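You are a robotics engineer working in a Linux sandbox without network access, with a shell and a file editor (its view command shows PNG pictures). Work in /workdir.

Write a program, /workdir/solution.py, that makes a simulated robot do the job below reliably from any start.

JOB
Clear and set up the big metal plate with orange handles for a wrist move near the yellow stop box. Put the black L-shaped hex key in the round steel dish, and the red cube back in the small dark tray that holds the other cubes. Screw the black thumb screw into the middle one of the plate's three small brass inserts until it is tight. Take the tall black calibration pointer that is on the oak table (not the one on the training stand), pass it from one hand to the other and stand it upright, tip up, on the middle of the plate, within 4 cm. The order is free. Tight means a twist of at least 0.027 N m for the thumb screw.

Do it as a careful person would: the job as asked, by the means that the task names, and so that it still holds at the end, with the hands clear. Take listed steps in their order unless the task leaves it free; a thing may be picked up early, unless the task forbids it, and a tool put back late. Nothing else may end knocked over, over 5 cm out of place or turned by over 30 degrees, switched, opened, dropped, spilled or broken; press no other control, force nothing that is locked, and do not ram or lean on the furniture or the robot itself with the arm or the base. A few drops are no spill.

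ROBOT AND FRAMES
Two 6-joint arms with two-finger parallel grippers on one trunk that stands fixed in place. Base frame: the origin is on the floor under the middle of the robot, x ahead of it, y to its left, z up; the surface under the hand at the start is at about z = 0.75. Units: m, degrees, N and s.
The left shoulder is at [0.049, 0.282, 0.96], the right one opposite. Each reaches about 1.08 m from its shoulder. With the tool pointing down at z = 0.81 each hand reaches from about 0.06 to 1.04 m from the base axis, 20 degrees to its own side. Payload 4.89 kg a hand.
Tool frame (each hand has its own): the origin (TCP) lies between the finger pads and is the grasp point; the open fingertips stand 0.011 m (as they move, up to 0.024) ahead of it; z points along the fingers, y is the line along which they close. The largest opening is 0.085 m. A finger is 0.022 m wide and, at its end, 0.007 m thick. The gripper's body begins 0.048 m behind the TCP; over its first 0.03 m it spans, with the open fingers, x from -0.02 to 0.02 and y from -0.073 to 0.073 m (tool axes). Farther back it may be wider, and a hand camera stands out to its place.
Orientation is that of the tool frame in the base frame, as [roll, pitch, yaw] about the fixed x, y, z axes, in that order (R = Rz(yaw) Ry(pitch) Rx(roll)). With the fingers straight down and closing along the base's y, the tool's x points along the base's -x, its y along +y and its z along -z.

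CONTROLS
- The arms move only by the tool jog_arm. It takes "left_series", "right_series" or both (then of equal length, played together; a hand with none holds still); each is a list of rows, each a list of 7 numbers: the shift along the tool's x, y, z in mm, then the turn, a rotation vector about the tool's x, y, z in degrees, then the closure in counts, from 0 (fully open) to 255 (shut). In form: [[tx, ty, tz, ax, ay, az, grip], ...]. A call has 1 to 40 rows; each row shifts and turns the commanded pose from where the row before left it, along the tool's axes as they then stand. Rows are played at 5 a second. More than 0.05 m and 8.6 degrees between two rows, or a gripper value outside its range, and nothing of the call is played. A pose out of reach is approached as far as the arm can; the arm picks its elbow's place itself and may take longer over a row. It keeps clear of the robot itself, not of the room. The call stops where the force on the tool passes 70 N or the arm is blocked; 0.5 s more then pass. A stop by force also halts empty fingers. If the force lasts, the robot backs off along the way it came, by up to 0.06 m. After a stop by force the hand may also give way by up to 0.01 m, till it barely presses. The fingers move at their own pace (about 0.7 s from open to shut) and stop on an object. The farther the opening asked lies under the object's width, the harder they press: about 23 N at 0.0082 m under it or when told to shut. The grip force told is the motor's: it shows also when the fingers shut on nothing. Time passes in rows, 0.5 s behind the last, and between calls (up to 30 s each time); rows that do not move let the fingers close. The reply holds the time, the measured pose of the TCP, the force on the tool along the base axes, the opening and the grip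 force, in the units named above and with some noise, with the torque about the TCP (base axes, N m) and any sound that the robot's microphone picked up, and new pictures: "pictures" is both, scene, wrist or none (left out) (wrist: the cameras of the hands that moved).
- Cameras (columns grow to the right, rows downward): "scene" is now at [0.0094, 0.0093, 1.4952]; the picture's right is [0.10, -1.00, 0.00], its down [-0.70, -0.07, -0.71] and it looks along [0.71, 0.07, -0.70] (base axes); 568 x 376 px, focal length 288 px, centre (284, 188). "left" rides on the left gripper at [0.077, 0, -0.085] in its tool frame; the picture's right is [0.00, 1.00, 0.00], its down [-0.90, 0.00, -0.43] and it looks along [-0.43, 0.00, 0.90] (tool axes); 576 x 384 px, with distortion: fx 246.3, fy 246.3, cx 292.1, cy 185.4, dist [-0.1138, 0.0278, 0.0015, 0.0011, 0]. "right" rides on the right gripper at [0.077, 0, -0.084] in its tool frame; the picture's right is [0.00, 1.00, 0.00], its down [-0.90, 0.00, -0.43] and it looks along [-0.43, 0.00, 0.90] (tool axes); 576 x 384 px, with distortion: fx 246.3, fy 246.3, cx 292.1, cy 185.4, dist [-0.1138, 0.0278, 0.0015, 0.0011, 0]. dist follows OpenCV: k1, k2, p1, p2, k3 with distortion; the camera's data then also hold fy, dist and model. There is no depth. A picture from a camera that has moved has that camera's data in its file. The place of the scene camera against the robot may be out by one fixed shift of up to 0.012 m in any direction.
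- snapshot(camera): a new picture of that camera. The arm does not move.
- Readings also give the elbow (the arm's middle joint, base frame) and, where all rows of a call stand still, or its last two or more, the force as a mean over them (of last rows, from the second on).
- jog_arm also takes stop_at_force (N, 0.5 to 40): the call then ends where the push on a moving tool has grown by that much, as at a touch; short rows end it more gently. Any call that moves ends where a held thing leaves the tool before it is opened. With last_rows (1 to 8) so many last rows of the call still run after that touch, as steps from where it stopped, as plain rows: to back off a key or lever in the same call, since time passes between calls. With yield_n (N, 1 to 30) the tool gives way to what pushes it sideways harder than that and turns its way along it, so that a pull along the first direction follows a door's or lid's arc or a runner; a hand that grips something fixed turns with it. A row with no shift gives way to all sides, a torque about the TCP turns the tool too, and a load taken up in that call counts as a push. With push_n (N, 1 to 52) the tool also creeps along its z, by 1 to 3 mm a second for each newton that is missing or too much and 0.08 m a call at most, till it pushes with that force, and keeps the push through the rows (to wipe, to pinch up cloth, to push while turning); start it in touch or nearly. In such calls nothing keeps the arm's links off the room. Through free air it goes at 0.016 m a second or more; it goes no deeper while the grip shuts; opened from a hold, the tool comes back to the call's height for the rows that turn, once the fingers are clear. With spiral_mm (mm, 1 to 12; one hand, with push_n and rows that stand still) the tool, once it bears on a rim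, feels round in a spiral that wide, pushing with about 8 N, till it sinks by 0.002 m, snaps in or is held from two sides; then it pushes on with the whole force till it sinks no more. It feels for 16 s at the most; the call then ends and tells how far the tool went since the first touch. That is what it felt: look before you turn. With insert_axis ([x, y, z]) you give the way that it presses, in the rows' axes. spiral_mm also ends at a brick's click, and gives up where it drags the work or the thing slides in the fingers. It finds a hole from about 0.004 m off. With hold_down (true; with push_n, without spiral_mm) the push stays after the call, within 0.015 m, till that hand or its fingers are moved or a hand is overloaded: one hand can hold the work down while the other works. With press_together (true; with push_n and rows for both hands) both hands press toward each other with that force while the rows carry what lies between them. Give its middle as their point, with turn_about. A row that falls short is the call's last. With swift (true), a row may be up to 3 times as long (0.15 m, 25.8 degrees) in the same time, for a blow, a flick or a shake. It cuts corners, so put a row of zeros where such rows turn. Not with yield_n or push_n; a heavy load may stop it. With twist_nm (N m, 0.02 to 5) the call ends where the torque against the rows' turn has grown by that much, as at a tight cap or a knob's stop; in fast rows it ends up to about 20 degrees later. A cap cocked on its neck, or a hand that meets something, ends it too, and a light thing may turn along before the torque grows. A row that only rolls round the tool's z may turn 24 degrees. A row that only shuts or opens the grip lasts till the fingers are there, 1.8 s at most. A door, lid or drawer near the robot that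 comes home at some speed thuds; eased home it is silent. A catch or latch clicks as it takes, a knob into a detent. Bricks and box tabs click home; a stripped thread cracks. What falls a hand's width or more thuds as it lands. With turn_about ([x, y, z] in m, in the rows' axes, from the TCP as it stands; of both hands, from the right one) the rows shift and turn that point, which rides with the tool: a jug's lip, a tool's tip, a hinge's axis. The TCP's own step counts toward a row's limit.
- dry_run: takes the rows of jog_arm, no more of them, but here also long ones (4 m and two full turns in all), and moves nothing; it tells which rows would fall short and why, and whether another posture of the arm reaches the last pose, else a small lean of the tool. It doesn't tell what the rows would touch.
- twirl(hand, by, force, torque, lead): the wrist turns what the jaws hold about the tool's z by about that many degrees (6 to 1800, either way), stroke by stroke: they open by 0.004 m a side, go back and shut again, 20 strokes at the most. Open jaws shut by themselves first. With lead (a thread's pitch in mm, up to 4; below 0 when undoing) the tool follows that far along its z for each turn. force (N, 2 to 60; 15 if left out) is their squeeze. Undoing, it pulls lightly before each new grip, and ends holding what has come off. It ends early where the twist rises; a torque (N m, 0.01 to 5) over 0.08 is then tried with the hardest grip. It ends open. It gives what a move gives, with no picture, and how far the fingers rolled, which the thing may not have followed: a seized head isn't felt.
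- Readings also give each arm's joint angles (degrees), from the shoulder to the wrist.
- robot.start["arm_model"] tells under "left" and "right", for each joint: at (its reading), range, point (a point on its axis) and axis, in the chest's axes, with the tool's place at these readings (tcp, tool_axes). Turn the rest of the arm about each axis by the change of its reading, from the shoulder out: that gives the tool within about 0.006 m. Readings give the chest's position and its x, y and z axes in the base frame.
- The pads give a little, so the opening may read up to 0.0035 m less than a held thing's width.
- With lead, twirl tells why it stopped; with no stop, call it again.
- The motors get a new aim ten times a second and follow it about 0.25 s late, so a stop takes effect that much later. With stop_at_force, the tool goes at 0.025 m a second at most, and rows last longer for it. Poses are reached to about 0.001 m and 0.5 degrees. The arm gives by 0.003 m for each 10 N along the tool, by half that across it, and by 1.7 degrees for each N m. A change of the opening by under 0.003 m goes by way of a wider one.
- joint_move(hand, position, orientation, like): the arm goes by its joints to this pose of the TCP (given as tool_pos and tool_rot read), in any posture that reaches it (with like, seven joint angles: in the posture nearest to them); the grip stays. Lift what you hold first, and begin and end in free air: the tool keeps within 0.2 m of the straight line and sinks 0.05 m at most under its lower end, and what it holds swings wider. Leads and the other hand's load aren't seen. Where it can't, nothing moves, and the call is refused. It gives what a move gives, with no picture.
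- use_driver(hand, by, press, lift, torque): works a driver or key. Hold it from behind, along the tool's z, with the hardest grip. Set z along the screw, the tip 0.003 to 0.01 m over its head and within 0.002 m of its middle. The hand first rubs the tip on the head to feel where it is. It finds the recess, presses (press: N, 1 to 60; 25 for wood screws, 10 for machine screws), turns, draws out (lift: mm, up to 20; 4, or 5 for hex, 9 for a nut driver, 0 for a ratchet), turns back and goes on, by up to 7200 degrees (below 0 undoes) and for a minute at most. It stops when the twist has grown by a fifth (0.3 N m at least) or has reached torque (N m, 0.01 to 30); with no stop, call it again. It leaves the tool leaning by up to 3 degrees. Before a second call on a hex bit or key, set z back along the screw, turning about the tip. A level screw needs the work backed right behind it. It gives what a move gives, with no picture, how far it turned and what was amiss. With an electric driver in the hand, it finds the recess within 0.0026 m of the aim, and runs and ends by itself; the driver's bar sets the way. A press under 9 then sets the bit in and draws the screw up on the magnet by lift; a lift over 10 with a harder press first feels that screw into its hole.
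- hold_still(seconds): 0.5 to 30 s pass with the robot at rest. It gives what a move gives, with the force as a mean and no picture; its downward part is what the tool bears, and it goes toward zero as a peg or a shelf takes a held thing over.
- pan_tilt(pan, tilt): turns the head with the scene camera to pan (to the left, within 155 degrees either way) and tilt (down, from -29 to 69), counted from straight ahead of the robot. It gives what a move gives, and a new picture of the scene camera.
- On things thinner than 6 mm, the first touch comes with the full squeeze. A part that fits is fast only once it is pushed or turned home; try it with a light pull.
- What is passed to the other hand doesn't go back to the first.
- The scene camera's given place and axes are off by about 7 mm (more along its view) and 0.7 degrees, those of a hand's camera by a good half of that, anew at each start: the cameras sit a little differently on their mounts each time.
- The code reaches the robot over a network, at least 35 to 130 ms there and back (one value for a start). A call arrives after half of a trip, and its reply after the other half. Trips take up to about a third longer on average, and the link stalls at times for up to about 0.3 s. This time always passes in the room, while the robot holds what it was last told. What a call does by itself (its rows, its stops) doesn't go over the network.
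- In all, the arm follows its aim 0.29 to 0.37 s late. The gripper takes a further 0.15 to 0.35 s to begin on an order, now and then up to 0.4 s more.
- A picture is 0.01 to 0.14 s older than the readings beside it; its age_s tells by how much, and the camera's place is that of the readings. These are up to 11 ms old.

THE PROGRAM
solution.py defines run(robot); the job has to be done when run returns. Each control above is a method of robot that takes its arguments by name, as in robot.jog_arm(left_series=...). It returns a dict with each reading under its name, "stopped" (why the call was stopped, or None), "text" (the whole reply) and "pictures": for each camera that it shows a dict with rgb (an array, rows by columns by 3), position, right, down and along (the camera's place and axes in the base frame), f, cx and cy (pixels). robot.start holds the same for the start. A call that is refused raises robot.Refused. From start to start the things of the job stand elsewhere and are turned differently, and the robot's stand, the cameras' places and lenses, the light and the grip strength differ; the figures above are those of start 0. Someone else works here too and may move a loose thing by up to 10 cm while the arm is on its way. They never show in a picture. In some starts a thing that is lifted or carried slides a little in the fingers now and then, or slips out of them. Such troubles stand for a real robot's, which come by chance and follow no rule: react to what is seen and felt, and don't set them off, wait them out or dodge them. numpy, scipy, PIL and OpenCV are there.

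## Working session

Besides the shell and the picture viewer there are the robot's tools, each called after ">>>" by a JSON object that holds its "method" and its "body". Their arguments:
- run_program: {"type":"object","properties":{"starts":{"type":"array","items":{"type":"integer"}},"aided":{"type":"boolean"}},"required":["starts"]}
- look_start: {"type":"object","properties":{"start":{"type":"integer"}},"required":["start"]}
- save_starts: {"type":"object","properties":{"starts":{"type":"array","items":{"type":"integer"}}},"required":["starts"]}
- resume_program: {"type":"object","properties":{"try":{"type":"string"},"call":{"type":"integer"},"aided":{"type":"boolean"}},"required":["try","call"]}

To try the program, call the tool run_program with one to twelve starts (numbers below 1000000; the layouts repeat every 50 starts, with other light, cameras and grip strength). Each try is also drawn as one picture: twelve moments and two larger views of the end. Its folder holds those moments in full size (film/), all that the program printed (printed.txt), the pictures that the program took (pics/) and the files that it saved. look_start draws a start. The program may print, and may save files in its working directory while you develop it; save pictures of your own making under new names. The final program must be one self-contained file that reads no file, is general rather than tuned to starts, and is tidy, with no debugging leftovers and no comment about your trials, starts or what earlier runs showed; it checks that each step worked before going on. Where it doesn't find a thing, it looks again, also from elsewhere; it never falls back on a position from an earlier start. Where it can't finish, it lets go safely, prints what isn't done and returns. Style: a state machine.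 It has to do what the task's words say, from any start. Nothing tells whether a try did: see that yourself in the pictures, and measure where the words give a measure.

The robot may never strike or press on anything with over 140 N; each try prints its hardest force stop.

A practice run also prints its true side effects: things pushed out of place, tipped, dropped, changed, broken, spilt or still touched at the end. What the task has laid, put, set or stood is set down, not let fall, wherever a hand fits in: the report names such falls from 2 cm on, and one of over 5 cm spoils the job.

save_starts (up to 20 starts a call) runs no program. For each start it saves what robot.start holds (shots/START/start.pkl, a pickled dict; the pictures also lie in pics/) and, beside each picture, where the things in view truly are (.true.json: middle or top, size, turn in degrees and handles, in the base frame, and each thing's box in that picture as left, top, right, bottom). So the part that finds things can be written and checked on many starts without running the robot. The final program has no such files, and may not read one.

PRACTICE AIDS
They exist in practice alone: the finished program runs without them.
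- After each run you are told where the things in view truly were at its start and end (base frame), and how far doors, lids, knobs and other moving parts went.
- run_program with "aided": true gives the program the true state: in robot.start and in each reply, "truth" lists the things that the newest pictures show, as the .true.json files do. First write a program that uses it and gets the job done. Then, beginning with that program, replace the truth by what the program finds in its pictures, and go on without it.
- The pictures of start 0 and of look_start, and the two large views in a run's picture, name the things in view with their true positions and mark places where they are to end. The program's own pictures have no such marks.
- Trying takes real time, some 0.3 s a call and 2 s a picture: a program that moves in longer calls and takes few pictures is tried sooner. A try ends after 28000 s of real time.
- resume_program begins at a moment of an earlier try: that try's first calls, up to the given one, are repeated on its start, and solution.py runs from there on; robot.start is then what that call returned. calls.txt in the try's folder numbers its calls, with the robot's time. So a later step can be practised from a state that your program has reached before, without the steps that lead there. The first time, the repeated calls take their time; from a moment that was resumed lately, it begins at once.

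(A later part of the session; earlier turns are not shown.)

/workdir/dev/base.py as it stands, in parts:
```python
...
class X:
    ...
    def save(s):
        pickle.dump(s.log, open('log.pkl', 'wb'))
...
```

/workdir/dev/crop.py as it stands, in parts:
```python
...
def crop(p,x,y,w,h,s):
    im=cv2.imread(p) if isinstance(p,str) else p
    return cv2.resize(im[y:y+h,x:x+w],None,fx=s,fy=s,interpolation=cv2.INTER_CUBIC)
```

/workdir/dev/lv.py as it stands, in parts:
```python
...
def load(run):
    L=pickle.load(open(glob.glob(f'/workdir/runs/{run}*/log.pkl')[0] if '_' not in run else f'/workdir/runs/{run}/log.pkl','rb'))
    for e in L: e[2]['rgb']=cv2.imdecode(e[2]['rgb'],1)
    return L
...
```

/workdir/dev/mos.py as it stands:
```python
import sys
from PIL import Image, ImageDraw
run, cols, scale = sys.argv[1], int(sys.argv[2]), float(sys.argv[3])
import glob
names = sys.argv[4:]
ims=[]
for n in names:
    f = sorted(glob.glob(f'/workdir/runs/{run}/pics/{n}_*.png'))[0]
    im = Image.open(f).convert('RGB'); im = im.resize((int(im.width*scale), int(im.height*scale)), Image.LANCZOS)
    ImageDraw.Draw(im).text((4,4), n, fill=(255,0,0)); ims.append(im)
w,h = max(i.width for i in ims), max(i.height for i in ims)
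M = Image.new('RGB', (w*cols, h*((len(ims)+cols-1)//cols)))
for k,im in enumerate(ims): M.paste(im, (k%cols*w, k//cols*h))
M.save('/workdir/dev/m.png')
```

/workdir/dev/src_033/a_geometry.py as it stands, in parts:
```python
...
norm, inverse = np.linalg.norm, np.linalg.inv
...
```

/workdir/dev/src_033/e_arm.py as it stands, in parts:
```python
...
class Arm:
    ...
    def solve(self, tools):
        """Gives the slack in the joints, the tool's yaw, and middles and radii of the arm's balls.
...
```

```bash
cd /workdir; cat dev/src/f_hand*
```

```text
# --------------------------------------------------------------------------------------- grips

@dataclass(frozen=True)
class Grip:
    """A way to take hold of a thing; lengths in millimetres."""
    width: float                  # of the thing between the pads
    dip: float                    # of the fingers' lowest corner under the point
    reach: float                  # of leaning fingertips past the point
    point: tuple = (0, 0, 0)      # in the thing's frame
    headings: tuple = tuple(range(0, 360, 20))   # towards which the fingers lean, from the thing's
    leans: tuple = (0,)
    sides: tuple = (1, -1)        # the camera is under the hand (1) or on top of it (-1)
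    spare: float = 18             # extra opening on the way in
    release: float = 18           # extra opening on the way out
    slide: float = 8              # how far the thing can slide down and still be held
    tip: float = 0                # by how much the hand tips back before it sets the thing down
    becomes: str = "upright"      # the stance that the thing then has
    on_ground: bool = False       # the fingertips feel for the ground before they close
    aside: float = 0              # how far the pads stay short of the point
    leeway: float = 4.5           # by how much the width may be out
    interim: bool = False         # the thing has to be set down and taken anew
    drags: bool = False           # shut fingertips press on the thing and draw it into the open
    cost: float = 0

    @property
    def from_any_side(self):
        return len(self.headings) > 4

    def manners(self):
        return [(turn, lean, side) for turn, lean in itertools.product(self.headings, self.leans)
                for side in (self.sides if lean else [1])]

    def pose(self, thing, turn, lean, side):
        """The tool pose that takes a thing in one of these manners."""
        yaw = thing.yaw + turn
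        lean -= np.degrees(np.arcsin(compass(yaw) @ thing.pose[:3, :3] @ thing.top))
        sine = np.sin(np.radians(lean))
        tips = (self.reach * sine - self.aside) * compass(yaw) + (11 * abs(sine) - self.dip) * UP
        return aimed(carry(thing.pose, np.divide(self.point, 1000)) + tips / 1000,
                     yaw + 90 * (1 - side), side * lean, finger_reach(self.width / 1000) * UP)


def makeshift(grip, **changes):
    """A grip that is only good for moving a thing to where it is easier to take."""
    return replace(grip, **{"cost": 1, "interim": True, "tip": 0, **changes})


def rough(width, dip, most_aside=15, **changes):
    """Last resorts in a tight corner: the fingers pinch the thing whichever way they fit in."""
    pinch = Grip(width, dip, reach=0, headings=tuple(range(0, 360, 6)), leans=(0, 14), spare=22,
                 leeway=12)
    return [makeshift(pinch, aside=aside, cost=1.6 + 0.08 * aside, **changes)
            for aside in range(3, most_aside + 1, 3)]


KEY_GRIP = Grip(5.5, dip=2.5, reach=19, headings=(0, 180), leans=(0, 12, 25), spare=16, release=14,
                slide=16, on_ground=True)
KEY_GRIPS = [KEY_GRIP, replace(KEY_GRIP, point=(-35, 0, 0), cost=0.1),
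             makeshift(KEY_GRIP, point=(16, 0, 0)),
             makeshift(KEY_GRIP, point=(-51, 0, 0), reach=11, leans=(0, 20, 35, 50), spare=10),
             makeshift(KEY_GRIP, point=(36, 22, 0), headings=(90, 270), leans=(0, 12, 25, 35))]
KEY_DRAGS = [Grip(0, dip=0, reach=0, point=point, leans=(8,), spare=1, on_ground=True, aside=7,
                  drags=True, cost=6)
             for point in ((-50, 0, 0), (-10, 0, 0), (33, 2, 0), (36, 28, 0))]
CUBE_GRIP = Grip(30, dip=-2.5, reach=11, headings=(0, 90, 180, 270), leans=(0, 12, 24, 36),
                 release=4.5, slide=11.5)
KNOB_GRIP = Grip(23.4, dip=8, reach=11, leans=(0, 15, 30))
FALLEN_KNOB_GRIP = Grip(23.4, dip=10, reach=3.5, headings=(180,), leans=(35, 45, 55), tip=90)
TWIRLING_GRIP = Grip(23.4, dip=10.5, reach=0, headings=tuple(range(0, 360, 45)))
HIGH_GRIP = Grip(14.4, dip=25, reach=24, point=(0, 0, 100), leans=(42,), sides=(1,), spare=26,
                 release=26, slide=30)
LOW_GRIP = replace(HIGH_GRIP, dip=23, point=(0, 0, 40), leans=(55,), sides=(-1,),
                   headings=tuple(range(0, 360, 10)))
TOP_GRIP = replace(HIGH_GRIP, dip=18, leans=(0,), cost=1)
LYING_GRIP = replace(HIGH_GRIP, dip=16, reach=12, point=(0, 0, 48), headings=(180,), leans=(45,),
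                     sides=(1, -1), tip=100.5)
GRIPS = {
    ("hex key", "upright"): KEY_GRIPS + KEY_DRAGS,
    ("hex key", "flipped"): [replace(grip, becomes="flipped") for grip in KEY_GRIPS] + KEY_DRAGS,
    ("hex key", "hooked"): [replace(grip, becomes="hooked") for grip in KEY_GRIPS[:-1]],
    ("red cube", "upright"): [CUBE_GRIP, *rough(34, dip=-2.5, most_aside=6)],
    ("thumb screw", "upright"): [KNOB_GRIP, *rough(24, dip=8, most_aside=9)],
    ("thumb screw", "leaning"): [
        replace(FALLEN_KNOB_GRIP, dip=11, reach=8, leans=(30, 40, 50), tip=58.8),
        makeshift(FALLEN_KNOB_GRIP, headings=(0, 180), leans=(0, 20), becomes="leaning"),
        *rough(24, dip=8.5, point=(0, 0, -4), becomes="leaning")],
    ("thumb screw", "lying"): [
        FALLEN_KNOB_GRIP,
        makeshift(FALLEN_KNOB_GRIP, dip=9, headings=(0, 180), leans=(0, 20), becomes="lying"),
        *rough(24, dip=9, point=(0, 0, -4), becomes="lying")],
    ("thumb screw", "head down"): [
        Grip(23.4, dip=5, reach=5, leans=(45,), tip=90, becomes="lying", interim=True),
        *rough(24, dip=5, becomes="head down")],
    ("pointer", "upright"): [LOW_GRIP, replace(HIGH_GRIP, cost=1), TOP_GRIP],
    ("pointer", "lying"): [
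        LYING_GRIP,
        makeshift(LYING_GRIP, dip=13, headings=(0, 180), leans=(0, 20, 35), becomes="lying"),
        makeshift(KEY_GRIP, dip=6, reach=8, point=(-19, 0, 3), headings=(90, 270),
                  leans=(0, 15, 30), on_ground=False, becomes="lying", cost=2)],
}


# --------------------------------------------------------------------------------------- hands

FULL_OPENING = 0.085
CRUISE_HEIGHT = 0.185   # of an empty hand over the table: above everything that stands on it
HOVER = 0.11            # from how far back along the fingers a hand comes in
PARKED = np.array([0.38, 0.52, 1.1, 0, 0])
FILLING = np.array([np.kron(np.kron([1 - z, z], [1 - x, x]), [1 - y, y]) for z, x, y in
                    itertools.product(np.linspace(0, 1, 4), (0, 0.5, 1), np.linspace(0, 1, 4))])


class Link:
    """The robot and its latest readings."""

    def __init__(self, robot):
        self.robot, self.readings = robot, dict(robot.start)

    def call(self, control, **arguments):
        try:
            reply = getattr(self.robot, control)(**arguments)
        except self.robot.Refused as refusal:
            raise Setback(f"{control} was refused: {refusal}") from refusal
        self.readings.update(reply)
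        return reply


class Hand:
    """One arm with its gripper and camera, and what it holds."""

    def __init__(self, link, scene, side):
        self.link, self.scene, self.side = link, scene, side
        self.arm = Arm(link.readings, side)
        self.other = None
        self.offset = np.zeros(3)                  # by which the arm misreads its tool's place
        self.mount = inverse(self.tool) @ camera_pose(link.readings["pictures"][side])
        self.berth = PARKED * [1, self.arm.sign, 1, 1, 1]
        self.opening = FULL_OPENING
        self.held = self.grip = self.hold = None   # the thing, how it is held, its pose in the tool
        self.carrying_lean = 0                     # the lean at which it can be set down
        self.way_out = None                        # where a straight move leads back into the open
        self.goal, self.shunned = None, []         # where it last went; goals that led to trouble
        self.resume()

    def reading(self, name):
        return self.link.readings[f"{self.side}_{name}"]

    @property
    def tool(self):
        return frame(self.reading("tool_pos") + self.offset, *self.reading("tool_rot")[::-1])

    @property
    def held_at(self):
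        """Where the TCP is in the frame of the load."""
        return inverse(self.hold)[:3, 3]

    @property
    def parked(self):
        return norm(self.pose[:3] - self.berth[:3]) < 0.02

    def correct(self, correction, offset):
        """Takes over what a calibration has found for the camera's mount and the readings."""
        self.mount, self.offset = self.mount @ correction, offset
        self.aim = frame(offset) @ self.aim

    def resume(self):
        """Carries on from where the tool is, after a call that did not run as commanded."""
        self.aim, self.bias = self.tool, np.zeros(3)
        self.pose = self.unwound(tool_pose(self.aim))

    def unwound(self, pose):
        yaw = self.arm.solve(tool_frame([pose]))[1][0]
        return np.array([*pose[:3], yaw + wrap(pose[3] - yaw), pose[4]])

    def room(self, poses, posts, opening=None, floor=None, other=None, empty=False):
        """The least gap or slack at each pose, with the other hand parked or at the pose `other`.

        Fingers and load may touch things up to a `floor`. Without one, a load needs room to slide.
        """
        tools = tool_frame(poses)
        slack, _, balls, radii = self.arm.solve(tools)
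        fingers = [FILLING @ part for part in finger_parts(opening or self.opening)]
        points = carry(tools, np.vstack(fingers))
        if self.held and not empty:
            load = np.vstack([[*part, part.mean(axis=0)] for part in self.held.solid])
            sag = 0 if floor else self.grip.slide / 1000
            points = np.concatenate([points, carry(tools @ self.hold, load) - sag * UP], axis=1)
        room = [slack, (gaps(balls, posts) - radii).min(axis=1),
                gaps(points, posts[posts[:, -1] > (floor or 0) + 0.002]).min(axis=1)]
        others, sizes = self.other.bulk(self.other.berth if other is None else other)
        for own, own_radii in ((balls, radii), (points[:, ::5], 0)):
            distances = (cdist(own.reshape(-1, 3), others) - sizes).min(axis=1)
            room.append((distances.reshape(len(tools), -1) - own_radii).min(axis=1))
        for place in self.shunned:
            apart = (norm(tools[:, :3, 3] - place[:3, 3], axis=1)
                     + 0.05 * norm(tools[:, :3, :3] - place[:3, :3], axis=(1, 2)))
            room.append(np.where(apart < 0.015, 0.005, np.inf))
        return np.min(room, axis=0)

    def bulk(self, pose):
        """Middles and radii of balls that take in the arm, the fingers and the load at a pose."""
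        tools = tool_frame([pose])
        _, _, balls, radii = self.arm.solve(tools)
        ends = [[0, 0, 0], [0, 0.04, -0.045], [0, -0.04, -0.045]]
        ends += [self.hold[:3, 3]] if self.held else []
        return np.vstack([balls[0], carry(tools[0], ends)]), np.append(radii, [0.04] * len(ends))

    def play(self, poses, rest=1, pictures="none", **options):
        """Runs the tool through these poses. Gives the last reply."""
        closure = int(round(255 * (1 - self.opening / FULL_OPENING)))
        rows = []
        for self.pose in poses:
            target = tool_frame(shifted(self.pose, self.bias))
            change, self.aim = inverse(self.aim) @ target, target
            turn = Rotation.from_matrix(change[:3, :3]).as_rotvec(degrees=True)
            rows.append([*(1000 * change[:3, 3]).tolist(), *turn.tolist(), closure])
        rows += [[0] * 6 + [closure]] * rest
        for first in range(0, len(rows), 40):
            series = {f"{self.side}_series": rows[first:first + 40]}
            try:
                reply = self.link.call("jog_arm", pictures=pictures, **series, **options)
            except Setback:
                self.resume()
                raise
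            if reply["stopped"]:
                break
        missed = inverse(self.aim) @ self.tool
        short = norm(missed[:3, 3]) > 0.015 or np.trace(missed[:3, :3]) < 2.995
        if reply["stopped"] or short or "push_n" in options:
            self.resume()
        self.check_hold()
        if poses and (reply["stopped"] or short) and not options:
            raise Setback(f"the {self.side} hand fell short: {reply['stopped'] or 'out of reach'}")
        return reply

    def move(self, goal):
        self.play(steps([self.pose, self.near(goal)], 0.03))

    def feel(self, goal, stride=0.002, force=3):
        """Moves gently; tells whether it was stopped by a touch."""
        poses = steps([self.pose, self.near(goal)], stride)
        return bool(self.play(poses, stop_at_force=force)["stopped"])

    def near(self, goal):
        return np.array([*goal[:3], self.pose[3] + wrap(goal[3] - self.pose[3]), goal[4]])

    def settle(self):
        """Takes out the arm's small lasting error."""
        for _ in range(3):
            error = self.pose[:3] - self.tool[:3, 3]
            if norm(error) < 0.0008:
                break
            self.bias = self.bias + error * (1 if norm(error) > 0.002 else 0.6)
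            self.play([self.pose])

    def travel(self, goal, opening=None, alone=True):
        """Goes to a pose by the lowest and straightest way that has room."""
        if alone:
            self.other.park()
        self.opening, self.goal = opening or self.opening, goal
        ends = [self.pose, self.unwound(goal)]
        lowest = min(ends[0][2], ends[1][2]) if self.held else self.scene.table + CRUISE_HEIGHT
        sideways = compass(heading(ends[1] - ends[0]) + 90)
        options = []
        for rise, pull in itertools.product(np.arange(0, 0.3, 0.03), (0, 0.06, 0.15, 0.3)):
            bends = []
            for end in ends:
                inward = [0.55, 0.15 * self.arm.sign] - end[:2]
                inward *= min(1.0, pull / (norm(inward) + 1e-9))
                bends.append(shifted(end, [*inward, max(0.0, lowest + rise - end[2])]))
            middles = [(0.02, np.append(bends[0][:3], bends[1][3:])),
                       (0.02, np.append(bends[1][:3], bends[0][3:]))]
            middles += [(0.3 * abs(swerve), shifted(np.mean(bends, axis=0), swerve * sideways))
                        for swerve in ((0, 0.07, -0.07, 0.14, -0.14) if self.held else [0])]
            options += [(rise + pull / 2 + cost, [ends[0], bends[0], middle, bends[1], ends[1]])
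                        for cost, middle in middles]
        posts = self.scene.posts([self.held])
        clutter = posts[posts[:, 4:6].max(axis=1) < 0.1]

        def room_of(corners):
            return self.room(steps(corners, 0.03), posts, other=self.other.pose)

        def surcharge(corners):
            """Besides room, a load wants open ground under it, in case it should fall."""
            cost = squeeze(room_of(corners), -np.inf)
            if self.held:
                loads = tool_frame(steps(corners[1:-1], 0.02, 90)) @ self.hold
                cost += (0.05 - gaps(loads[:, :3, 3] * [1, 1, 0], clutter)).clip(0, 0.03).sum()
            return cost

        corners = cheapest(options, surcharge)
        self.bias = np.zeros(3)
        poses = steps(corners, 0.03 if self.held else 0.043)
        if room_of(corners).min() > 0:
            self.play(poses, rest=2)
        elif self.play(poses, rest=2, stop_at_force=4)["stopped"]:
            raise Setback(f"the {self.side} hand met something on a tight way")

    def park(self):
        if not self.parked:
            self.withdraw()
            self.travel(self.berth, alone=False)
            self.goal = None

    def withdraw(self):
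        """Goes back into the open the way it came."""
        way_out, self.way_out = self.way_out, None
        if way_out is not None:
            self.move(way_out)

    def view(self, of_load=False):
        picture = self.play([], pictures="wrist")["pictures"][self.side]
        gripper = finger_parts(self.reading("gripper_width")) + [PALM]
        covers = [carry(self.tool, part) for part in gripper]
        covers += self.held.parts() if self.held and not of_load else []
        return View(picture, self.tool @ self.mount, covers)

    def inspect(self):
        """Notes how the load has slid and tilted in the fingers; tells whether that is clear."""
        view, thing = self.view(of_load=True), self.held
        image = view.masked(view.tints[thing.tint])
        fits = [fit([(view, image)], thing, frame(-sag / 1000 * UP) @ thing.pose, FREE, 0.008, 0.3)
                for sag in np.arange(0, self.grip.slide, 5)]
        pose, score = max(fits, key=lambda pair: pair[1])
        if score > thing.sure:
            thing.pose, self.hold = pose, inverse(self.tool) @ pose
        return score > thing.sure

    def open_to(self, opening):
        self.opening = opening
        self.play([])

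    def take(self, thing, grip):
        """Closes on a thing, gently at first."""
        self.hold = inverse(self.tool) @ thing.pose
        self.hold[1, 3] -= carry(self.hold, np.divide(grip.point, 1000))[1]
        for opening in (grip.width + 3, grip.width - 1.5, 0):
            self.open_to(opening / 1000)
        if not self.feels(grip):
            self.open_to((grip.width + grip.spare) / 1000)
            raise Setback(f"the {self.side} hand missed the {thing.name}")
        top = self.hold[:3, :3] @ thing.top
        level_lean = np.degrees(np.arctan2(-top[0], -top[2]))
        self.carrying_lean = level_lean - grip.tip * np.sign(self.pose[4])
        self.held, self.grip, thing.stance = thing, grip, grip.becomes

    def feels(self, grip):
        excess = 1000 * self.reading("gripper_width") - grip.width
        return -min(grip.leeway, grip.width / 2) < excess < grip.leeway

    def check_hold(self):
        if self.held:
            self.held.pose = self.tool @ self.hold
            if not self.feels(self.grip):
                thing, self.held = self.held, None
                under = self.scene.ground(thing.position)[0]
                thing.pose = frame(under) @ thing.resting(thing.stance)
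                self.open_to((self.grip.width + self.grip.release) / 1000)
                self.link.call("hold_still", seconds=2)
                raise Setback(f"the {thing.name} slipped out of the {self.side} hand")

    def let_go(self, distance=HOVER):
        """Opens, and leaves backwards along the fingers."""
        self.held = None
        self.open_to((self.grip.width + self.grip.release) / 1000)
        self.way_out = backed(self.pose, distance)
        self.play(steps([self.pose, backed(self.pose, 0.03)], 0.01), rest=0)
        self.withdraw()

    def put_down(self):
        """Lowers the load where it is until it touches, and lets go."""
        if self.reading("force")[2] < 4:
            self.feel(raised(self.pose, self.scene.table - self.pose[2]))
        self.let_go()

    def resting(self, spot, yaw):
        """The tool pose at which the load rests on a spot."""
        pose = np.array([0, 0, 0, yaw, self.carrying_lean])
        placed = tool_frame(pose) @ self.hold
        lowest = carry(placed, np.vstack(self.held.solid))[:, 2].min()
        return shifted(pose, spot - [*carry(placed, self.held.middle)[:2], lowest])
```

```bash
cd /workdir; python3 dev/mos.py 033_start28 4 0.7 074 077 092 094 097 099 104 106 120 123 125 127 129 132 137 142 148 151 157 160; sed -n 60,135p runs/033_start28/calls.txt | tr '\n' ';'
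```

```text
60 144.6 s jog_arm;61 146.8 s jog_arm;62 152.6 s jog_arm;63 154.2 s jog_arm;64 155.4 s jog_arm;65 158.3 s jog_arm;66 160.2 s jog_arm;67 162.9 s hold_still;68 166.5 s jog_arm;69 167.5 s jog_arm;70 170.7 s jog_arm;71 171.9 s jog_arm;72 173.9 s jog_arm;73 174.8 s jog_arm;74 177.1 s jog_arm;75 178.0 s jog_arm;76 179.6 s jog_arm;77 180.8 s jog_arm;78 182.0 s jog_arm;79 182.9 s jog_arm;80 186.1 s jog_arm;81 187.1 s jog_arm;82 188.8 s jog_arm;83 190.0 s jog_arm;84 192.4 s jog_arm;85 193.9 s jog_arm;86 199.7 s jog_arm;87 201.3 s jog_arm;88 202.5 s jog_arm;89 206.2 s jog_arm;90 207.8 s jog_arm;91 210.4 s hold_still;92 213.6 s jog_arm;93 214.6 s jog_arm;94 217.4 s jog_arm;95 218.4 s jog_arm;96 220.9 s jog_arm;97 221.9 s jog_arm;98 224.4 s jog_arm;99 225.3 s jog_arm;100 227.8 s jog_arm;101 228.8 s jog_arm;102 236.9 s jog_arm;103 237.9 s jog_arm;104 239.5 s jog_arm;105 240.7 s jog_arm;106 241.8 s jog_arm;107 243.0 s jog_arm;108 243.9 s jog_arm;109 247.1 s jog_arm;110 248.9 s jog_arm;111 251.9 s jog_arm;112 252.9 s jog_arm;113 255.7 s jog_arm;114 256.7 s jog_arm;115 258.8 s jog_arm;116 259.7 s jog_arm;117 262.2 s jog_arm;118 263.2 s jog_arm;119 265.7 s jog_arm;120 266.7 s jog_arm;121 269.1 s jog_arm;122 270.1 s jog_arm;123 272.5 s jog_arm;124 273.5 s jog_arm;125 275.9 s jog_arm;126 276.8 s jog_arm;127 285.0 s jog_arm;128 286.0 s jog_arm;129 287.6 s jog_arm;130 288.8 s jog_arm;131 289.7 s jog_arm;132 292.6 s jog_arm;133 294.3 s jog_arm;134 297.8 s jog_arm;135 298.7 s jog_arm;
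```

View /workdir/dev/m.png

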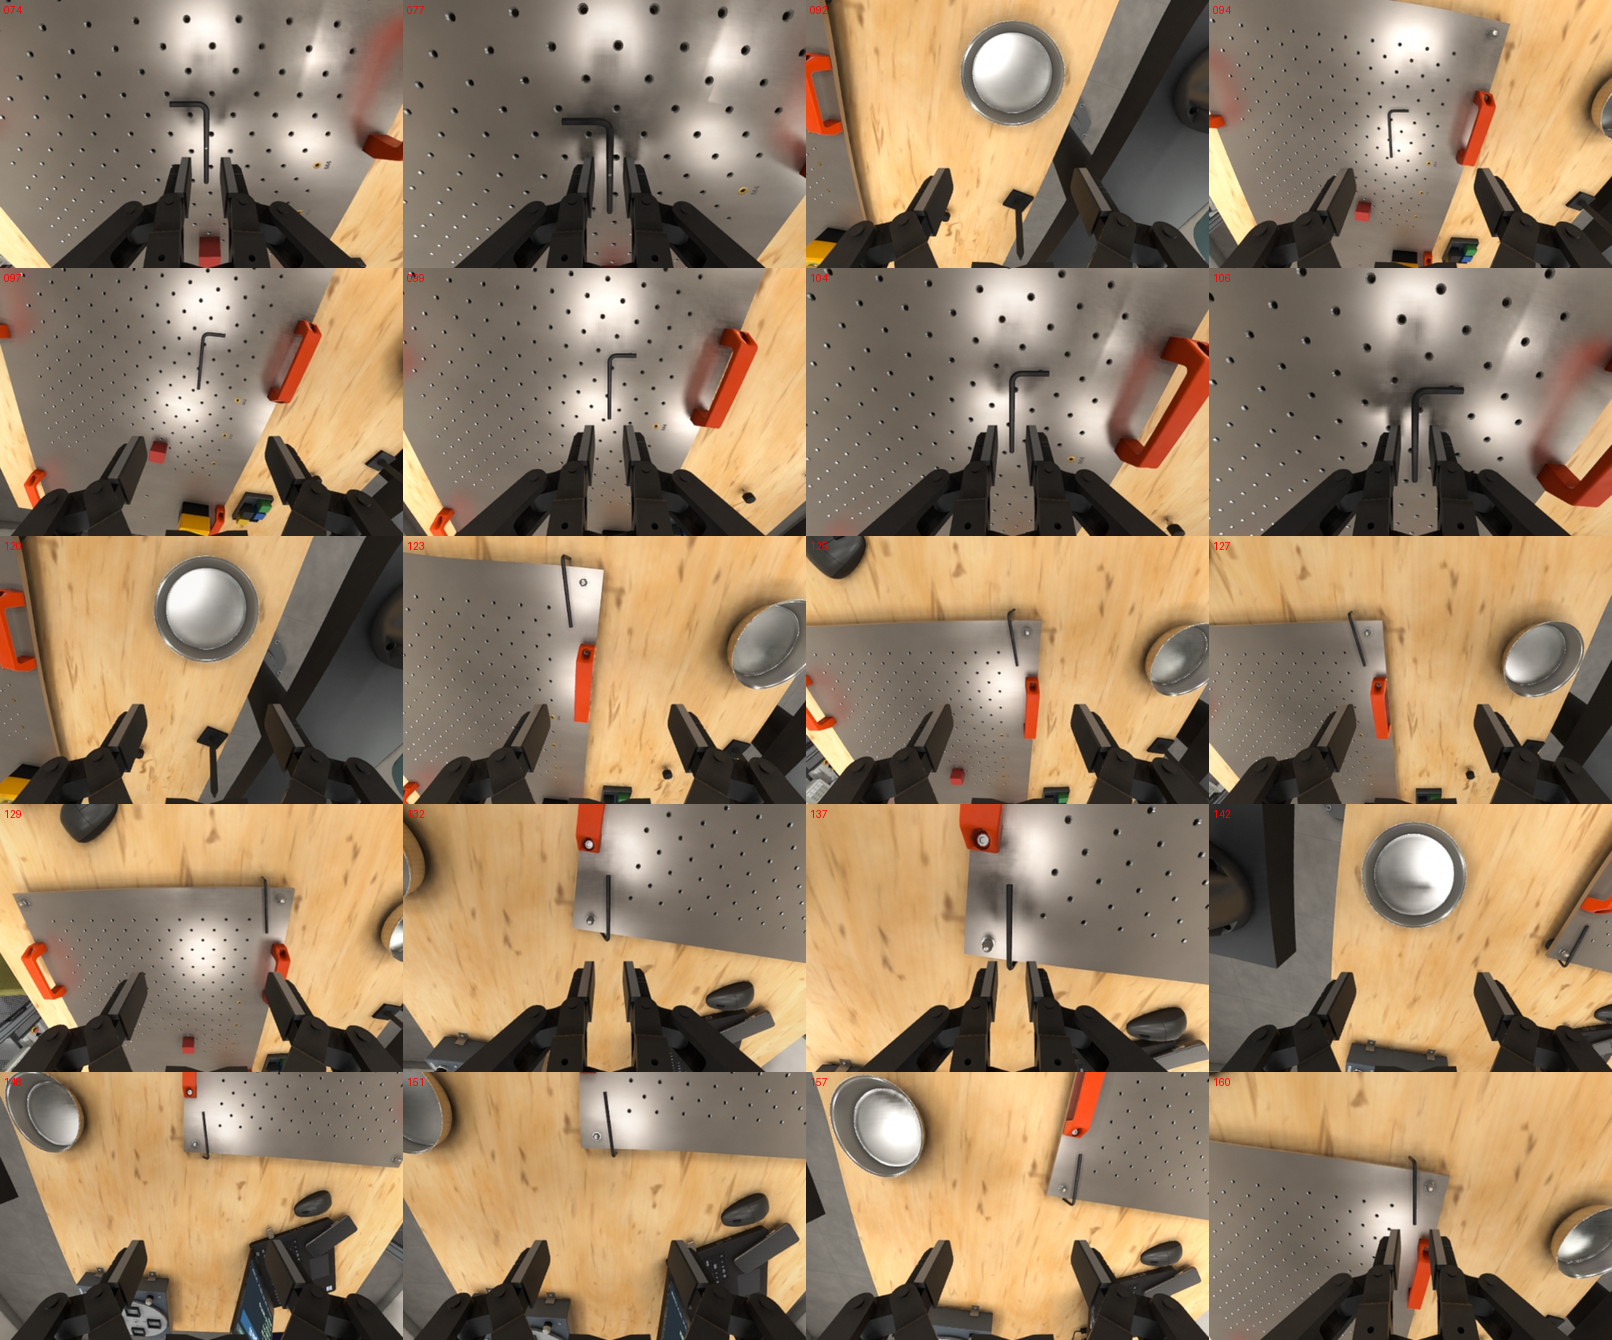

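```bash
cd /workdir; cat runs/033_start28/pics/137_right.json; python3 - <<'E'
from PIL import Image, ImageDraw
items=[('123',(257,66)),('125',(317,139)),('129',(393,137)),('129',(30,140)),('132',(263,163)),('137',(259,198)),('148',(279,103)),('160',(315,165)),('547',(285,175)),('550',(281,211)),('545',(410,129)),('543',(213,127))]
M=Image.new('RGB',(4*400,3*400))
for k,(n,(x,y)) in enumerate(items):
    im=Image.open(f'runs/033_start28/pics/{n}_right.png').convert('RGB').crop((x-25,y-25,x+25,y+25)).resize((400,400),Image.BICUBIC)
    ImageDraw.Draw(im).text((4,4),f'{n} {x-25},{y-25}',fill=(255,0,0))
    M.paste(im,(k%4*400,k//4*400))
M.save('dev/m.png')
E
```

```text
{"position": [0.6899, -0.3023, 0.932], "right": [0.9859, 0.1672, 0.0015], "down": [0.1468, -0.87, 0.4706], "along": [0.08, -0.4637, -0.8824], "f": 246.3, "cx": 292.1, "cy": 185.4, "fy": 246.3, "dist": [-0.1138, 0.0278, 0.0015, 0.0011, 0], "model": "radial", "age_s": 0.048}
```

View /workdir/dev/m.png

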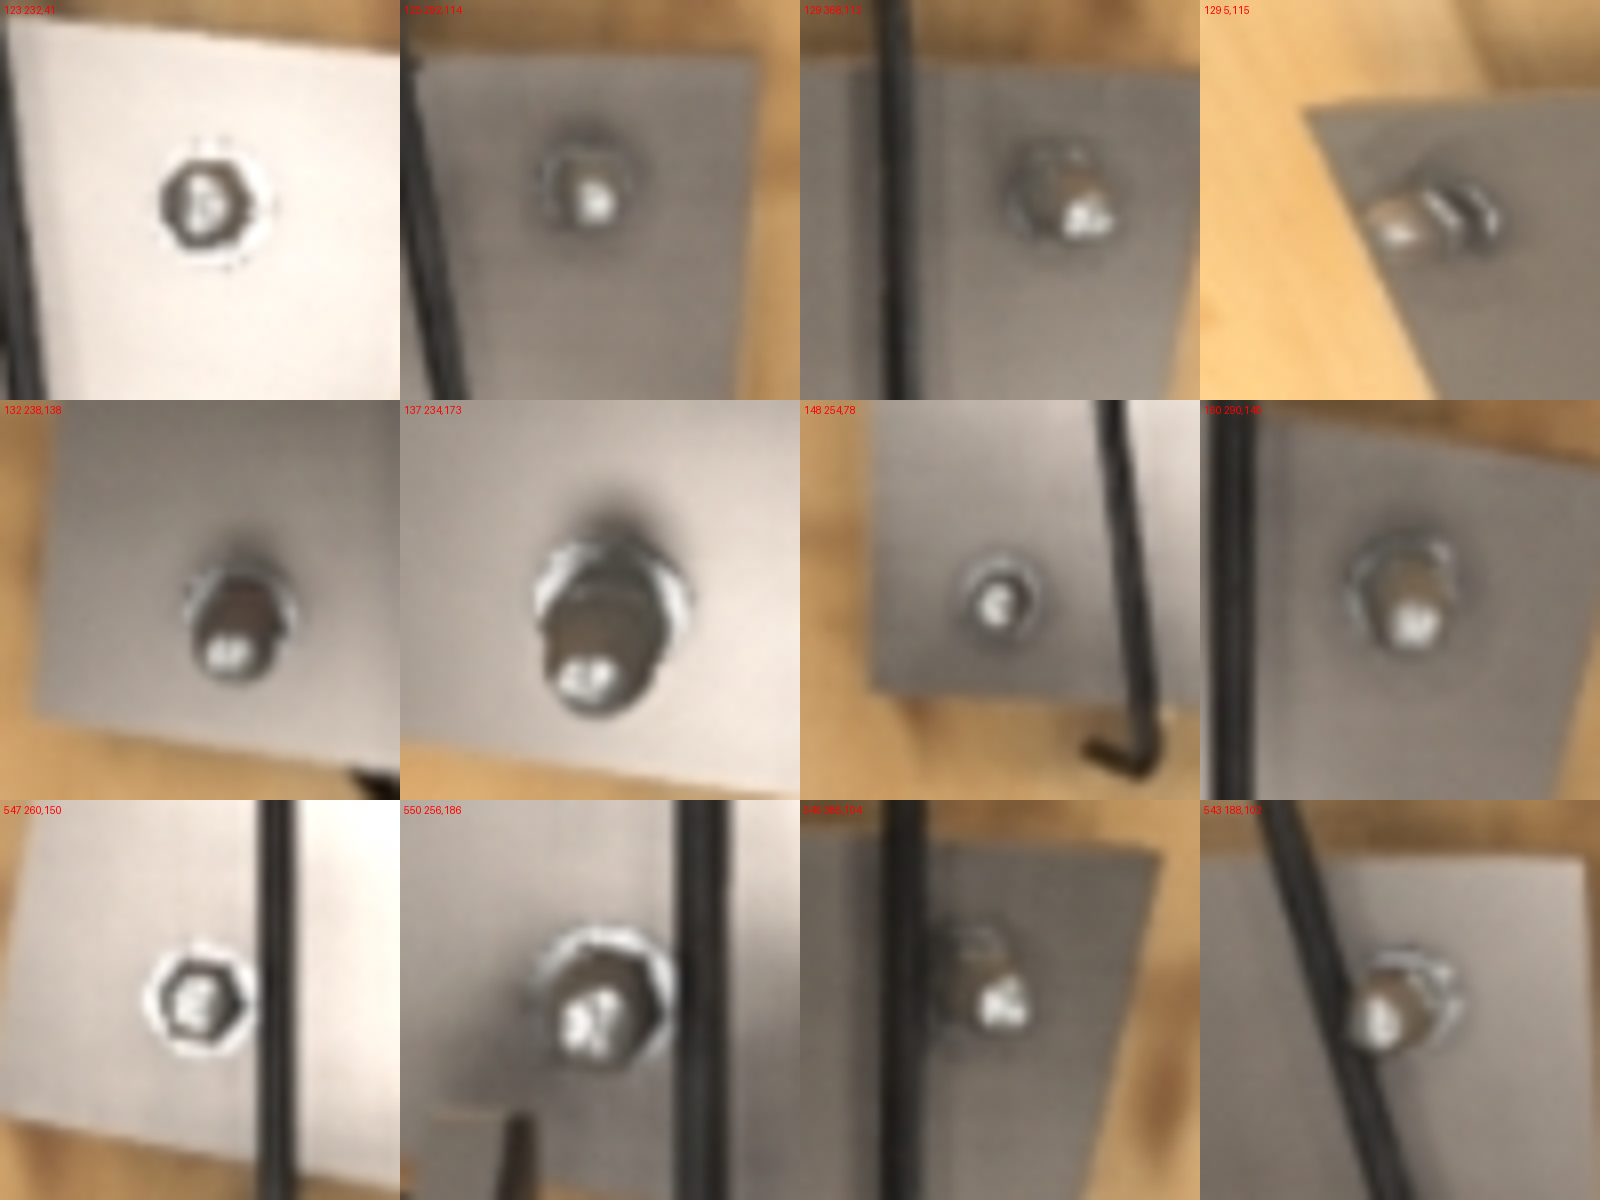

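```bash
cd /workdir; python3 - <<'E'
import json, numpy as np, cv2
def ray(n,px):
    d=json.load(open(f'runs/033_start28/pics/{n}_right.json'))
    K=np.array([[d['f'],0,d['cx']],[0,d['fy'],d['cy']],[0,0,1]])
    u=cv2.undistortPoints(np.array([[px]],float)-0.5,K,np.array(d['dist']))[0,0]
    R=np.array([d['right'],d['down'],d['along']]).T
    v=R@[u[0],u[1],1]; return np.array(d['position']),v/np.linalg.norm(v)
def tri(obs):
    A=0;b=0
    for n,p in obs:
        o,v=ray(n,p); P=np.eye(3)-np.outer(v,v); A=A+P; b=b+P@o
    x=np.linalg.solve(A,b)
    return x,[round(1000*np.linalg.norm(np.cross(x-ray(n,p)[0],ray(n,p)[1])),1) for n,p in obs]
def onz(n,p,z):
    o,v=ray(n,p); return o+v*(z-o[2])/v[2]
W=[('123',(258.25,66.4)),('125',(315.4,137.1)),('129',(399.9,135.75)),('132',(268,164.5)),('137',(260.5,198.6)),('547',(285,175)),('550',(281.6,211))]
D=[('123',(257.4,66.6)),('125',(316.4,139.3)),('129',(403.6,138.9)),('132',(267.4,169.3)),('137',(258.75,206.1)),('550',(280.4,213.5))]
print(tri(W)); print(tri(D))
z=tri(W)[0][2]
for n,c,w in (('125',(337,121.1),(315.4,137.1)),('132',(242.1,177),(268,164.5)),('547',(260,189),(285,175)),('129',(17.9,128.4),(37.5,141.5))):
    print(n,onz(n,c,z),onz(n,w,z),(onz(n,w,z)-onz(n,c,z))*1000)
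# washer diameter, dome in the far view
print(np.linalg.norm(onz('137',(234+135/8,198.6),z)-onz('137',(234+290/8,198.6),z)))
o,v=ray('129',(5+168/8,115+228/8)); w=onz('129',(37.5,141.5),z); t=(w[:2]-o[:2])@v[:2]/(v[:2]@v[:2]); print('far top',(o+t*v)[2]-z)
for n,p,w in (('137',(258.6,173+318/8),(260.5,198.6)),('132',(267.3,138+285/8),(268,164.5))):
    o,v=ray(n,p); w=onz(n,w,z); t=(w[:2]-o[:2])@v[:2]/(v[:2]@v[:2]); print(n,'silhouette crosses the axis at',(o+t*v)[2]-z, 'sin',np.linalg.norm(v[:2]))
E
```

```text
(array([ 0.68218122, -0.38864179,  0.79469805]), [np.float64(5.7), np.float64(2.9), np.float64(2.3), np.float64(0.8), np.float64(1.7), np.float64(5.5), np.float64(3.6)])
(array([ 0.68183264, -0.3873037 ,  0.80521481]), [np.float64(5.2), np.float64(1.7), np.float64(2.3), np.float64(2.0), np.float64(1.7), np.float64(4.6)])
125 [ 0.6577738  -0.4039035   0.79469805] [ 0.68049226 -0.38620571  0.79469805] [22.71846107 17.69778684  0.        ]
132 [ 0.66079529 -0.40519552  0.79469805] [ 0.68295836 -0.388849    0.79469805] [22.16307485 16.34652002  0.        ]
547 [ 0.66321176 -0.41065505  0.79469805] [ 0.68328634 -0.39402297  0.79469805] [20.07458237 16.63208378  0.        ]
129 [ 1.13783589 -0.40358739  0.79469805] [ 1.11936945 -0.38688042  0.79469805] [-18.46643979  16.70697712   0.        ]
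0.012670140788724226
far top 0.01353926325274224
137 silhouette crosses the axis at 0.016042382389876653 sin 0.5745249828452946
132 silhouette crosses the axis at 0.01869690583792205 sin 0.43536347819911014
```

```bash
cd /workdir; cat dev/harness.py; cat dev/cover5.py; sed -n 310,345p dev/src/g_job*
```

```text
# ---- development harness
import pickle, time, traceback
OPTIONS = {}
NAMES={'plate':'fixture plate','dish':'steel parts dish','tray':'cube tray','hex key':'hex key','red cube':'red practice cube','thumb screw':'thumb screw','pointer':'calibration pointer'}
np.set_printoptions(precision=4,suppress=True,linewidth=200)
def run(robot):
    out=open('log.txt','w'); PICS=[]; G={'truth':[], 'state':'', 'job':None, 'dropped':{}}
    def log(*a):
        J=G['job']; t=J.link.readings.get('t',0) if J else 0
        print(f'{t:7.1f}',*a,file=out,flush=True)
    def true(thing):
        for t in G['truth']:
            if t['name']==NAMES[thing.name] and 'centre' in t: return np.array(t['centre'])
    def err(thing):
        c=true(thing)
        if c is None or thing.pose is None: return f'true {c}'
        pts=np.vstack(thing.solid) if thing.name not in('plate','dish') else np.zeros((1,3))
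        if thing.name=='tray': pts=thing.solid[0]
        e=carry(thing.pose,(pts.min(0)+pts.max(0))/2)
        return f'at {e} yaw {thing.yaw:.0f} {thing.stance}{" PROPPED"*thing.propped} err {((e-c)*1000).round(1)}'
    call=Link.call
    def logged_call(self,control,**a):
        r=call(self,control,**a)
        if r.get('pictures'):
            G['truth']=r.get('truth') or []
            for cam,c in r['pictures'].items():
                PICS.append((G['state'],cam,c,{k:v for k,v in r.items() if k!='pictures'}))
        side=a.get('hand') or ('left' if 'left_series' in a else 'right')
        rows=len(a.get(side+'_series',[])); opts={k:v for k,v in a.items() if 'series' not in k and k not in('pictures','insert_axis')}
        T=frame(r[side+'_tool_pos'],*r[side+'_tool_rot'][::-1])
        log('   ',control,side[0],rows,opts or '',tool_pose(T),'w',r[side+'_gripper_width'],'F',r[side+'_force'],('STOP '+str(r['stopped'])) if r.get('stopped') else '',f'pic#{len(PICS)-1}' if r.get('pictures') else '', ('SOUND '+str(r['sound'])) if r.get('sound') else '')
        if control=='twirl' or 'push_n' in a or 'twist_nm' in a: log('      TEXT',[l for l in r['text'].split('\n') if not l.startswith(('left_','right_','chest','head','truth'))])
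        return r
    Link.call=logged_call
    def watch(name):
        f=getattr(Scene,name)
        def g(self,view,thing,*a,**k):
            t0=time.process_time(); r=f(self,view,thing,*a,**k); ok=r>FAINT; views=view if name=='spot' else [view]
            log(' ',name+(str(len(views)) if len(views)>1 else ''),thing.name,'OK' if ok else 'NO',f'{r if name=="spot" else SCORE[0]:.2f}',err(thing),f'pic#{len(PICS)-len(views)} cpu {time.process_time()-t0:.1f}')
            for e,view in zip(PICS[-len(views):],views): e[3].setdefault('fits',[]).append((thing.name,ok,None if thing.pose is None else thing.pose.copy(),thing.stance,view.pose.copy(),[np.array(c) for c in view.covers]))
            SCORE[0]=0
            return r
        setattr(Scene,name,g)
    SCORE=[0]; f0=fit
    def fit2(*a,**k):
        r=f0(*a,**k); SCORE[0]=max(SCORE[0],r[1]); return r
    globals()['fit']=fit2
    watch('spot'); watch('track')
    for st in State:
        n=st.name.lower()
        if hasattr(Job,n):
            def wrapstate(f,n=n):
                def g(self):
                    G['state']=n+' '+self.thing.name; log('STATE',n.upper(),self.thing.name)
                    try: return f(self)
                    except Setback as s: log('SETBACK',n,s); raise
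                    except Exception: log('ERROR',traceback.format_exc()); raise
                return g
            setattr(Job,n,wrapstate(getattr(Job,n)))
    def trace(cls,n):
        f=getattr(cls,n)
        def g(self,*a,**k):
            r=f(self,*a,**k); log(' ',n,'->',r); return r
        setattr(cls,n,g)
    for n in ('slide_clear','run_in','lower','comes_loose','tip_is_caught','resists_turning','knob_height'):
        if hasattr(Job,n): trace(Job,n)
    insp=Hand.inspect
    def insp2(self):
        SCORE[0]=0; r=insp(self); t=self.held; log('  inspect',t.name,f'{SCORE[0]:.2f}','held_at',self.held_at,'axis',t.pose[:3,2],err(t))
        PICS[-1][3].setdefault('fits',[]).append((t.name,True,t.pose.copy(),t.stance,self.tool@self.mount,[carry(self.tool,p) for p in finger_parts(self.reading('gripper_width'))+[PALM]])); SCORE[0]=0; return r
    Hand.inspect=insp2
    cal=Lookout.calibrate
    def cal2(self):
        cal(self); log('  calibrated: plate',self.scene.plate.position,heading(self.scene.plate.pose[:,0]),'insert',self.scene.insert,[t.get('top',t.get('centre')) for t in G['truth'] if 'middle threaded' in t['name']])
    Lookout.calibrate=cal2
    lh=Job.locate_home
    def lh2(self):
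        lh(self)
        if self.thing is self.scene.cube: log('  slots',[(round(float(c),2),s.tolist()) for c,s in self.slots])
    Job.locate_home=lh2
    travel=Hand.travel; RNG=np.random.default_rng(int(robot.start['pictures']['scene']['rgb'].sum())+OPTIONS.get('seed',0))
    def travel2(self,goal,*a,**k):
        t=self.held
        st=G['state'].split(' ')[0]
        if t and t.name in OPTIONS.get('drop',()) and st in ('place','seat','hand_over') and G['dropped'].get(t.name,0)<OPTIONS.get('times',2) and (st!='hand_over' or RNG.random()<.3):
            G['dropped'][t.name]=G['dropped'].get(t.name,0)+1; S=self.scene; goal=self.near(goal); mid=goal.copy()
            if t is S.key and OPTIONS.get('edge') and RNG.random()<OPTIONS['edge']:
                mid=goal.copy(); mid[:2]=S.plate.position[:2]+[-.249+RNG.uniform(-.05,-.015),RNG.uniform(-.42,-.08)]; mid[2]=S.table+.108; mid[3]=self.pose[3]+RNG.uniform(-30,30); G['force']=OPTIONS.get('forcedrag')
            elif t is S.key and OPTIONS.get('edge'):
                mid=goal.copy(); mid[:2]=S.dish.position[:2]+RNG.uniform(.085,.125)*compass(heading(goal[:3]-S.dish.position)+RNG.uniform(-60,60))[:2]; mid[3]=self.pose[3]+RNG.uniform(-60,60)
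            elif t is S.key: mid=shifted(goal,RNG.uniform(0,.06)*compass(RNG.uniform(0,360)))
            elif t is S.cube: mid[:2]=S.tray.position[:2]+RNG.uniform(-1,1,2)*[.045,.06]; mid[2]+=.01
            elif st=='hand_over': mid=self.pose+RNG.uniform(.3,1)*(goal-self.pose); mid[2]=max(self.pose[2],goal[2])
            else:
                edge=S.plate.position[0]-.249+RNG.uniform(-.04,.03 if t is S.pointer else .02); share=np.clip((edge-self.pose[0])/(goal[0]-self.pose[0]),.1,1)
                mid=self.pose+share*(goal-self.pose); mid[2]=max(self.pose[2],goal[2])
            if OPTIONS.get('lay') and t is S.screw:
                for _ in range(400):
                    mid=np.array([0,0,0,RNG.uniform(-180,180),self.carrying_lean+RNG.choice([-1,1])*RNG.uniform(40,75)]); placed=tool_frame(mid)@self.hold; pts=carry(placed,np.vstack(t.solid)); low=pts[:,2].min()
                    front=pts[pts[:,2]-low>.018,0].max()
                    mid[:3]=[S.plate.position[0]-.249-RNG.uniform(.012,.05)-front,S.plate.position[1]+RNG.uniform(-.2,.05)-placed[1,3],S.table+.002-low]
                    way=[shifted(mid,[-.04,0,.06]),shifted(mid,[-.04,0,0]),mid,backed(mid,.05),backed(mid,.1)]
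                    if self.room(way,S.posts([t]),.04,empty=True).min()>.001: break
                else: log('NO LAY'); return travel(self,goal,*a,**k)
                log('INDUCED LAY',t.name,mid); travel(self,way[0]); self.move(way[1]); self.feel(mid,.004,5); self.let_go(); J=G['job']; J.lookout.locate(t)
                p=np.array([*(t.position[:2]-[.045,0]),S.table+.002+finger_reach(0),90*self.arm.sign*-1,0]); travel(self,raised(p,.1),.0001); self.move(p); self.settle(); e=self.pose.copy(); e[0]=S.plate.position[0]-.249-.0225
                self.feel(e,.004,3); self.move(shifted(self.pose,[-.01,0,0])); self.move(raised(self.pose,.1)); self.goal=None; raise Setback('laid')
            if OPTIONS.get('moving') and t is not S.key and t is not S.cube and st!='hand_over':
                d=compass(RNG.uniform(-35,35)); mid=goal.copy(); mid[2]=goal[2]+.008
                mid[:2]=np.array([S.plate.position[0]-.249-RNG.uniform(*OPTIONS['moving']),S.plate.position[1]+RNG.uniform(-.12,.03)])-.04*d[:2]
                log('INDUCED MOVING DROP',t.name,mid); travel(self,mid,*a,**k)
                row=(30*self.tool[:3,:3].T@d).tolist()+[0,0,0]
                self.link.call('jog_arm',pictures='none',**{self.side+'_series':[row+[255]]+[row+[60]]*3}); self.link.call('hold_still',seconds=1); self.resume(); self.check_hold()
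            log('INDUCED DROP',t.name,mid); travel(self,mid,*a,**k)
            self.link.call('jog_arm',pictures='none',**{self.side+'_series':[[0]*6+[90]]*3}); self.link.call('jog_arm',pictures='none',**{self.side+'_series':[[0]*6+[255]]*5}); self.check_hold()
        return travel(self,goal,*a,**k)
    Hand.travel=travel2
    pg=Job.plan_grip
    def pg2(self,hands,grips,thing):
        if G.get('force') and G['state'].startswith('pick') and thing.stance!='hooked': G['force']=False; grips=KEY_DRAGS[::3]
        r=pg(self,hands,grips,thing)
        if G['state'].startswith('pick'): log('  plan',r and (r[0].side,r[1].point,r[2],'DRAG'*r[1].drags))
        return r
    Job.plan_grip=pg2
    J=G['job']=Job(robot)
    if 'only' in OPTIONS:
        J.todo=[t for t in J.todo if t.name in OPTIONS['only']]; J.to_check=[t for t in J.to_check if t in J.todo]
    if OPTIONS.get('notwirl'):
        def tighten(self): self.todo.remove(self.thing); return State.CHOOSE
        Job.tighten=tighten
    try: J.run()
    except Exception:
        log(traceback.format_exc()); print(traceback.format_exc()[-600:])
    finally:
        log('END cpu',time.process_time())
        for e in PICS: e[2]['rgb']=cv2.imencode('.png',e[2]['rgb'])[1]
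        pickle.dump(PICS,open('log.pkl','wb'))
"""things that have rolled up against the plate's near edge, the dish or the tray: cover5.py layout n what"""
from mock import *
M=Mock(int(sys.argv[1]),0,0,0); J=Job(M); S=J.scene; rng=np.random.default_rng(1); N=int(sys.argv[2]); what=sys.argv[3]
for a,b in zip(S.things,M.W.things): a.pose=b.pose
def dense(t):
    out=[]
    for p in t.solid:
        i=rng.integers(0,len(p),(600,2)); u=rng.random((600,1)); out+= [p,p[i[:,0]]*u+p[i[:,1]]*(1-u)]
    return np.vstack(out)
def inside(pts):
    h=pts[:,2]-.75
    plate=S.within(S.plate,pts,PLATE_HALF)&(h>.022)&(h<.032)
    r=norm(pts[:,:2]-S.dish.position[:2],axis=1); dish=(r<np.interp(h,[0,.042],[.055,.0755]))&(h<.042)
    tray=S.within(S.tray,pts,np.array([.042,.061]))&(h<.016)
    return (plate|dish|tray).any()
for t in [x for x in (S.screw,S.cube,S.pointer) if len(sys.argv)<5 or sys.argv[4] in x.name]:
    keep=t.pose; D=dense(t); J.thing=t
    for st in t.stances:
        R=collections.Counter(); bad=[]; t0=time.time()
        while sum(R.values())<N:
            yaw=rng.uniform(0,360); t.stance=st
            if what=='edge':
                ys={S.screw:(-.2,.08),S.cube:(-.05,.2),S.pointer:(-.25,.15)}[t]; p=carry(S.plate.pose,[-.249-.12,rng.uniform(*ys),0]); d=compass(0)
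            else:
                d=compass(rng.uniform(0,360)); p=getattr(S,what).position-.2*d
            if inside(carry(frame(p,yaw)@t.resting(st),D)): continue
            for step in (.01,.001):
                while not inside(carry(frame(p+step*d,yaw)@t.resting(st),D)) and p[0]<1: p=p+step*d
            p=p-d*rng.choice([0,0,.003,.008]); t.pose=frame(p,yaw)@t.resting(st); pts=carry(t.pose,D)
            posts=S.posts([t,S.plate,S.dish,S.tray])
            if gaps(pts,posts[posts[:,-1]>.752]).min()<.03 or p[0]>.9: continue
            if what!='edge' and S.within(S.plate,pts,PLATE_HALF+.01).any(): continue
            G=GRIPS[t.name,st]; plan=J.plan_grip(J.hands,G,t); R[plan and G.index(plan[1])]+=1
            if not plan: bad.append((int(wrap(yaw-heading(d))),round(float(p[1]-S.plate.position[1]),2)))
        print(t.name,st,dict(R),sorted(bad),f'{time.time()-t0:.0f}s',flush=True)
    t.pose,t.stance=keep,'upright'
                outward = np.sign(slot) * (0.003 * closing - 0.0015)   # room for the inner finger
                spot = carry(scene.tray.pose, [*(slot + outward), TRAY_FLOOR])
                cost += 3 * sum(norm(spot - taken) < 0.02 for taken in self.taken_slots)
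                options.append((cost, hand.resting(spot, square + turn)))
        else:
            goal = scene.dish if thing is scene.key else scene.plate
            options = [(0, hand.resting(scene.ground(goal.position)[0], yaw)) for yaw in ALL_YAWS]
        pose = self.plan_landing(options)
        if pose is None:
            return State.SET_ASIDE
        came_in = self.run_in(raised(pose, LIFT))
        if not came_in or self.lower(pose, self.homes.get(thing)) * 1000 > hand.grip.slide:
            self.set_down.discard(thing)
            self.taken_slots += [scene.ground(thing.position)[0]] if came_in else []
            hand.withdraw()
            return State.SET_ASIDE
        self.set_down.add(thing)
        hand.let_go()
        return State.FIND

    def seat(self):
        """Stands the screw in the mouth of the middle insert."""
        hand = self.hand
        pose = self.plan_landing([(0, hand.resting(self.scene.insert, yaw)) for yaw in ALL_YAWS])
        if pose is None:
            return State.SET_ASIDE
        hand.travel(raised(pose, LIFT))
        for spiral in (4, 9):
            if self.lower(pose, stride=0.001) * 1000 < hand.grip.slide + 3:
                down = (-hand.tool[2, :3]).tolist()
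                hand.play([], rest=3, push_n=5, spiral_mm=spiral, insert_axis=down)
                if self.tip_is_caught():
                    hand.let_go()
                    return State.TIGHTEN
            hand.withdraw()
        return State.SET_ASIDE
```

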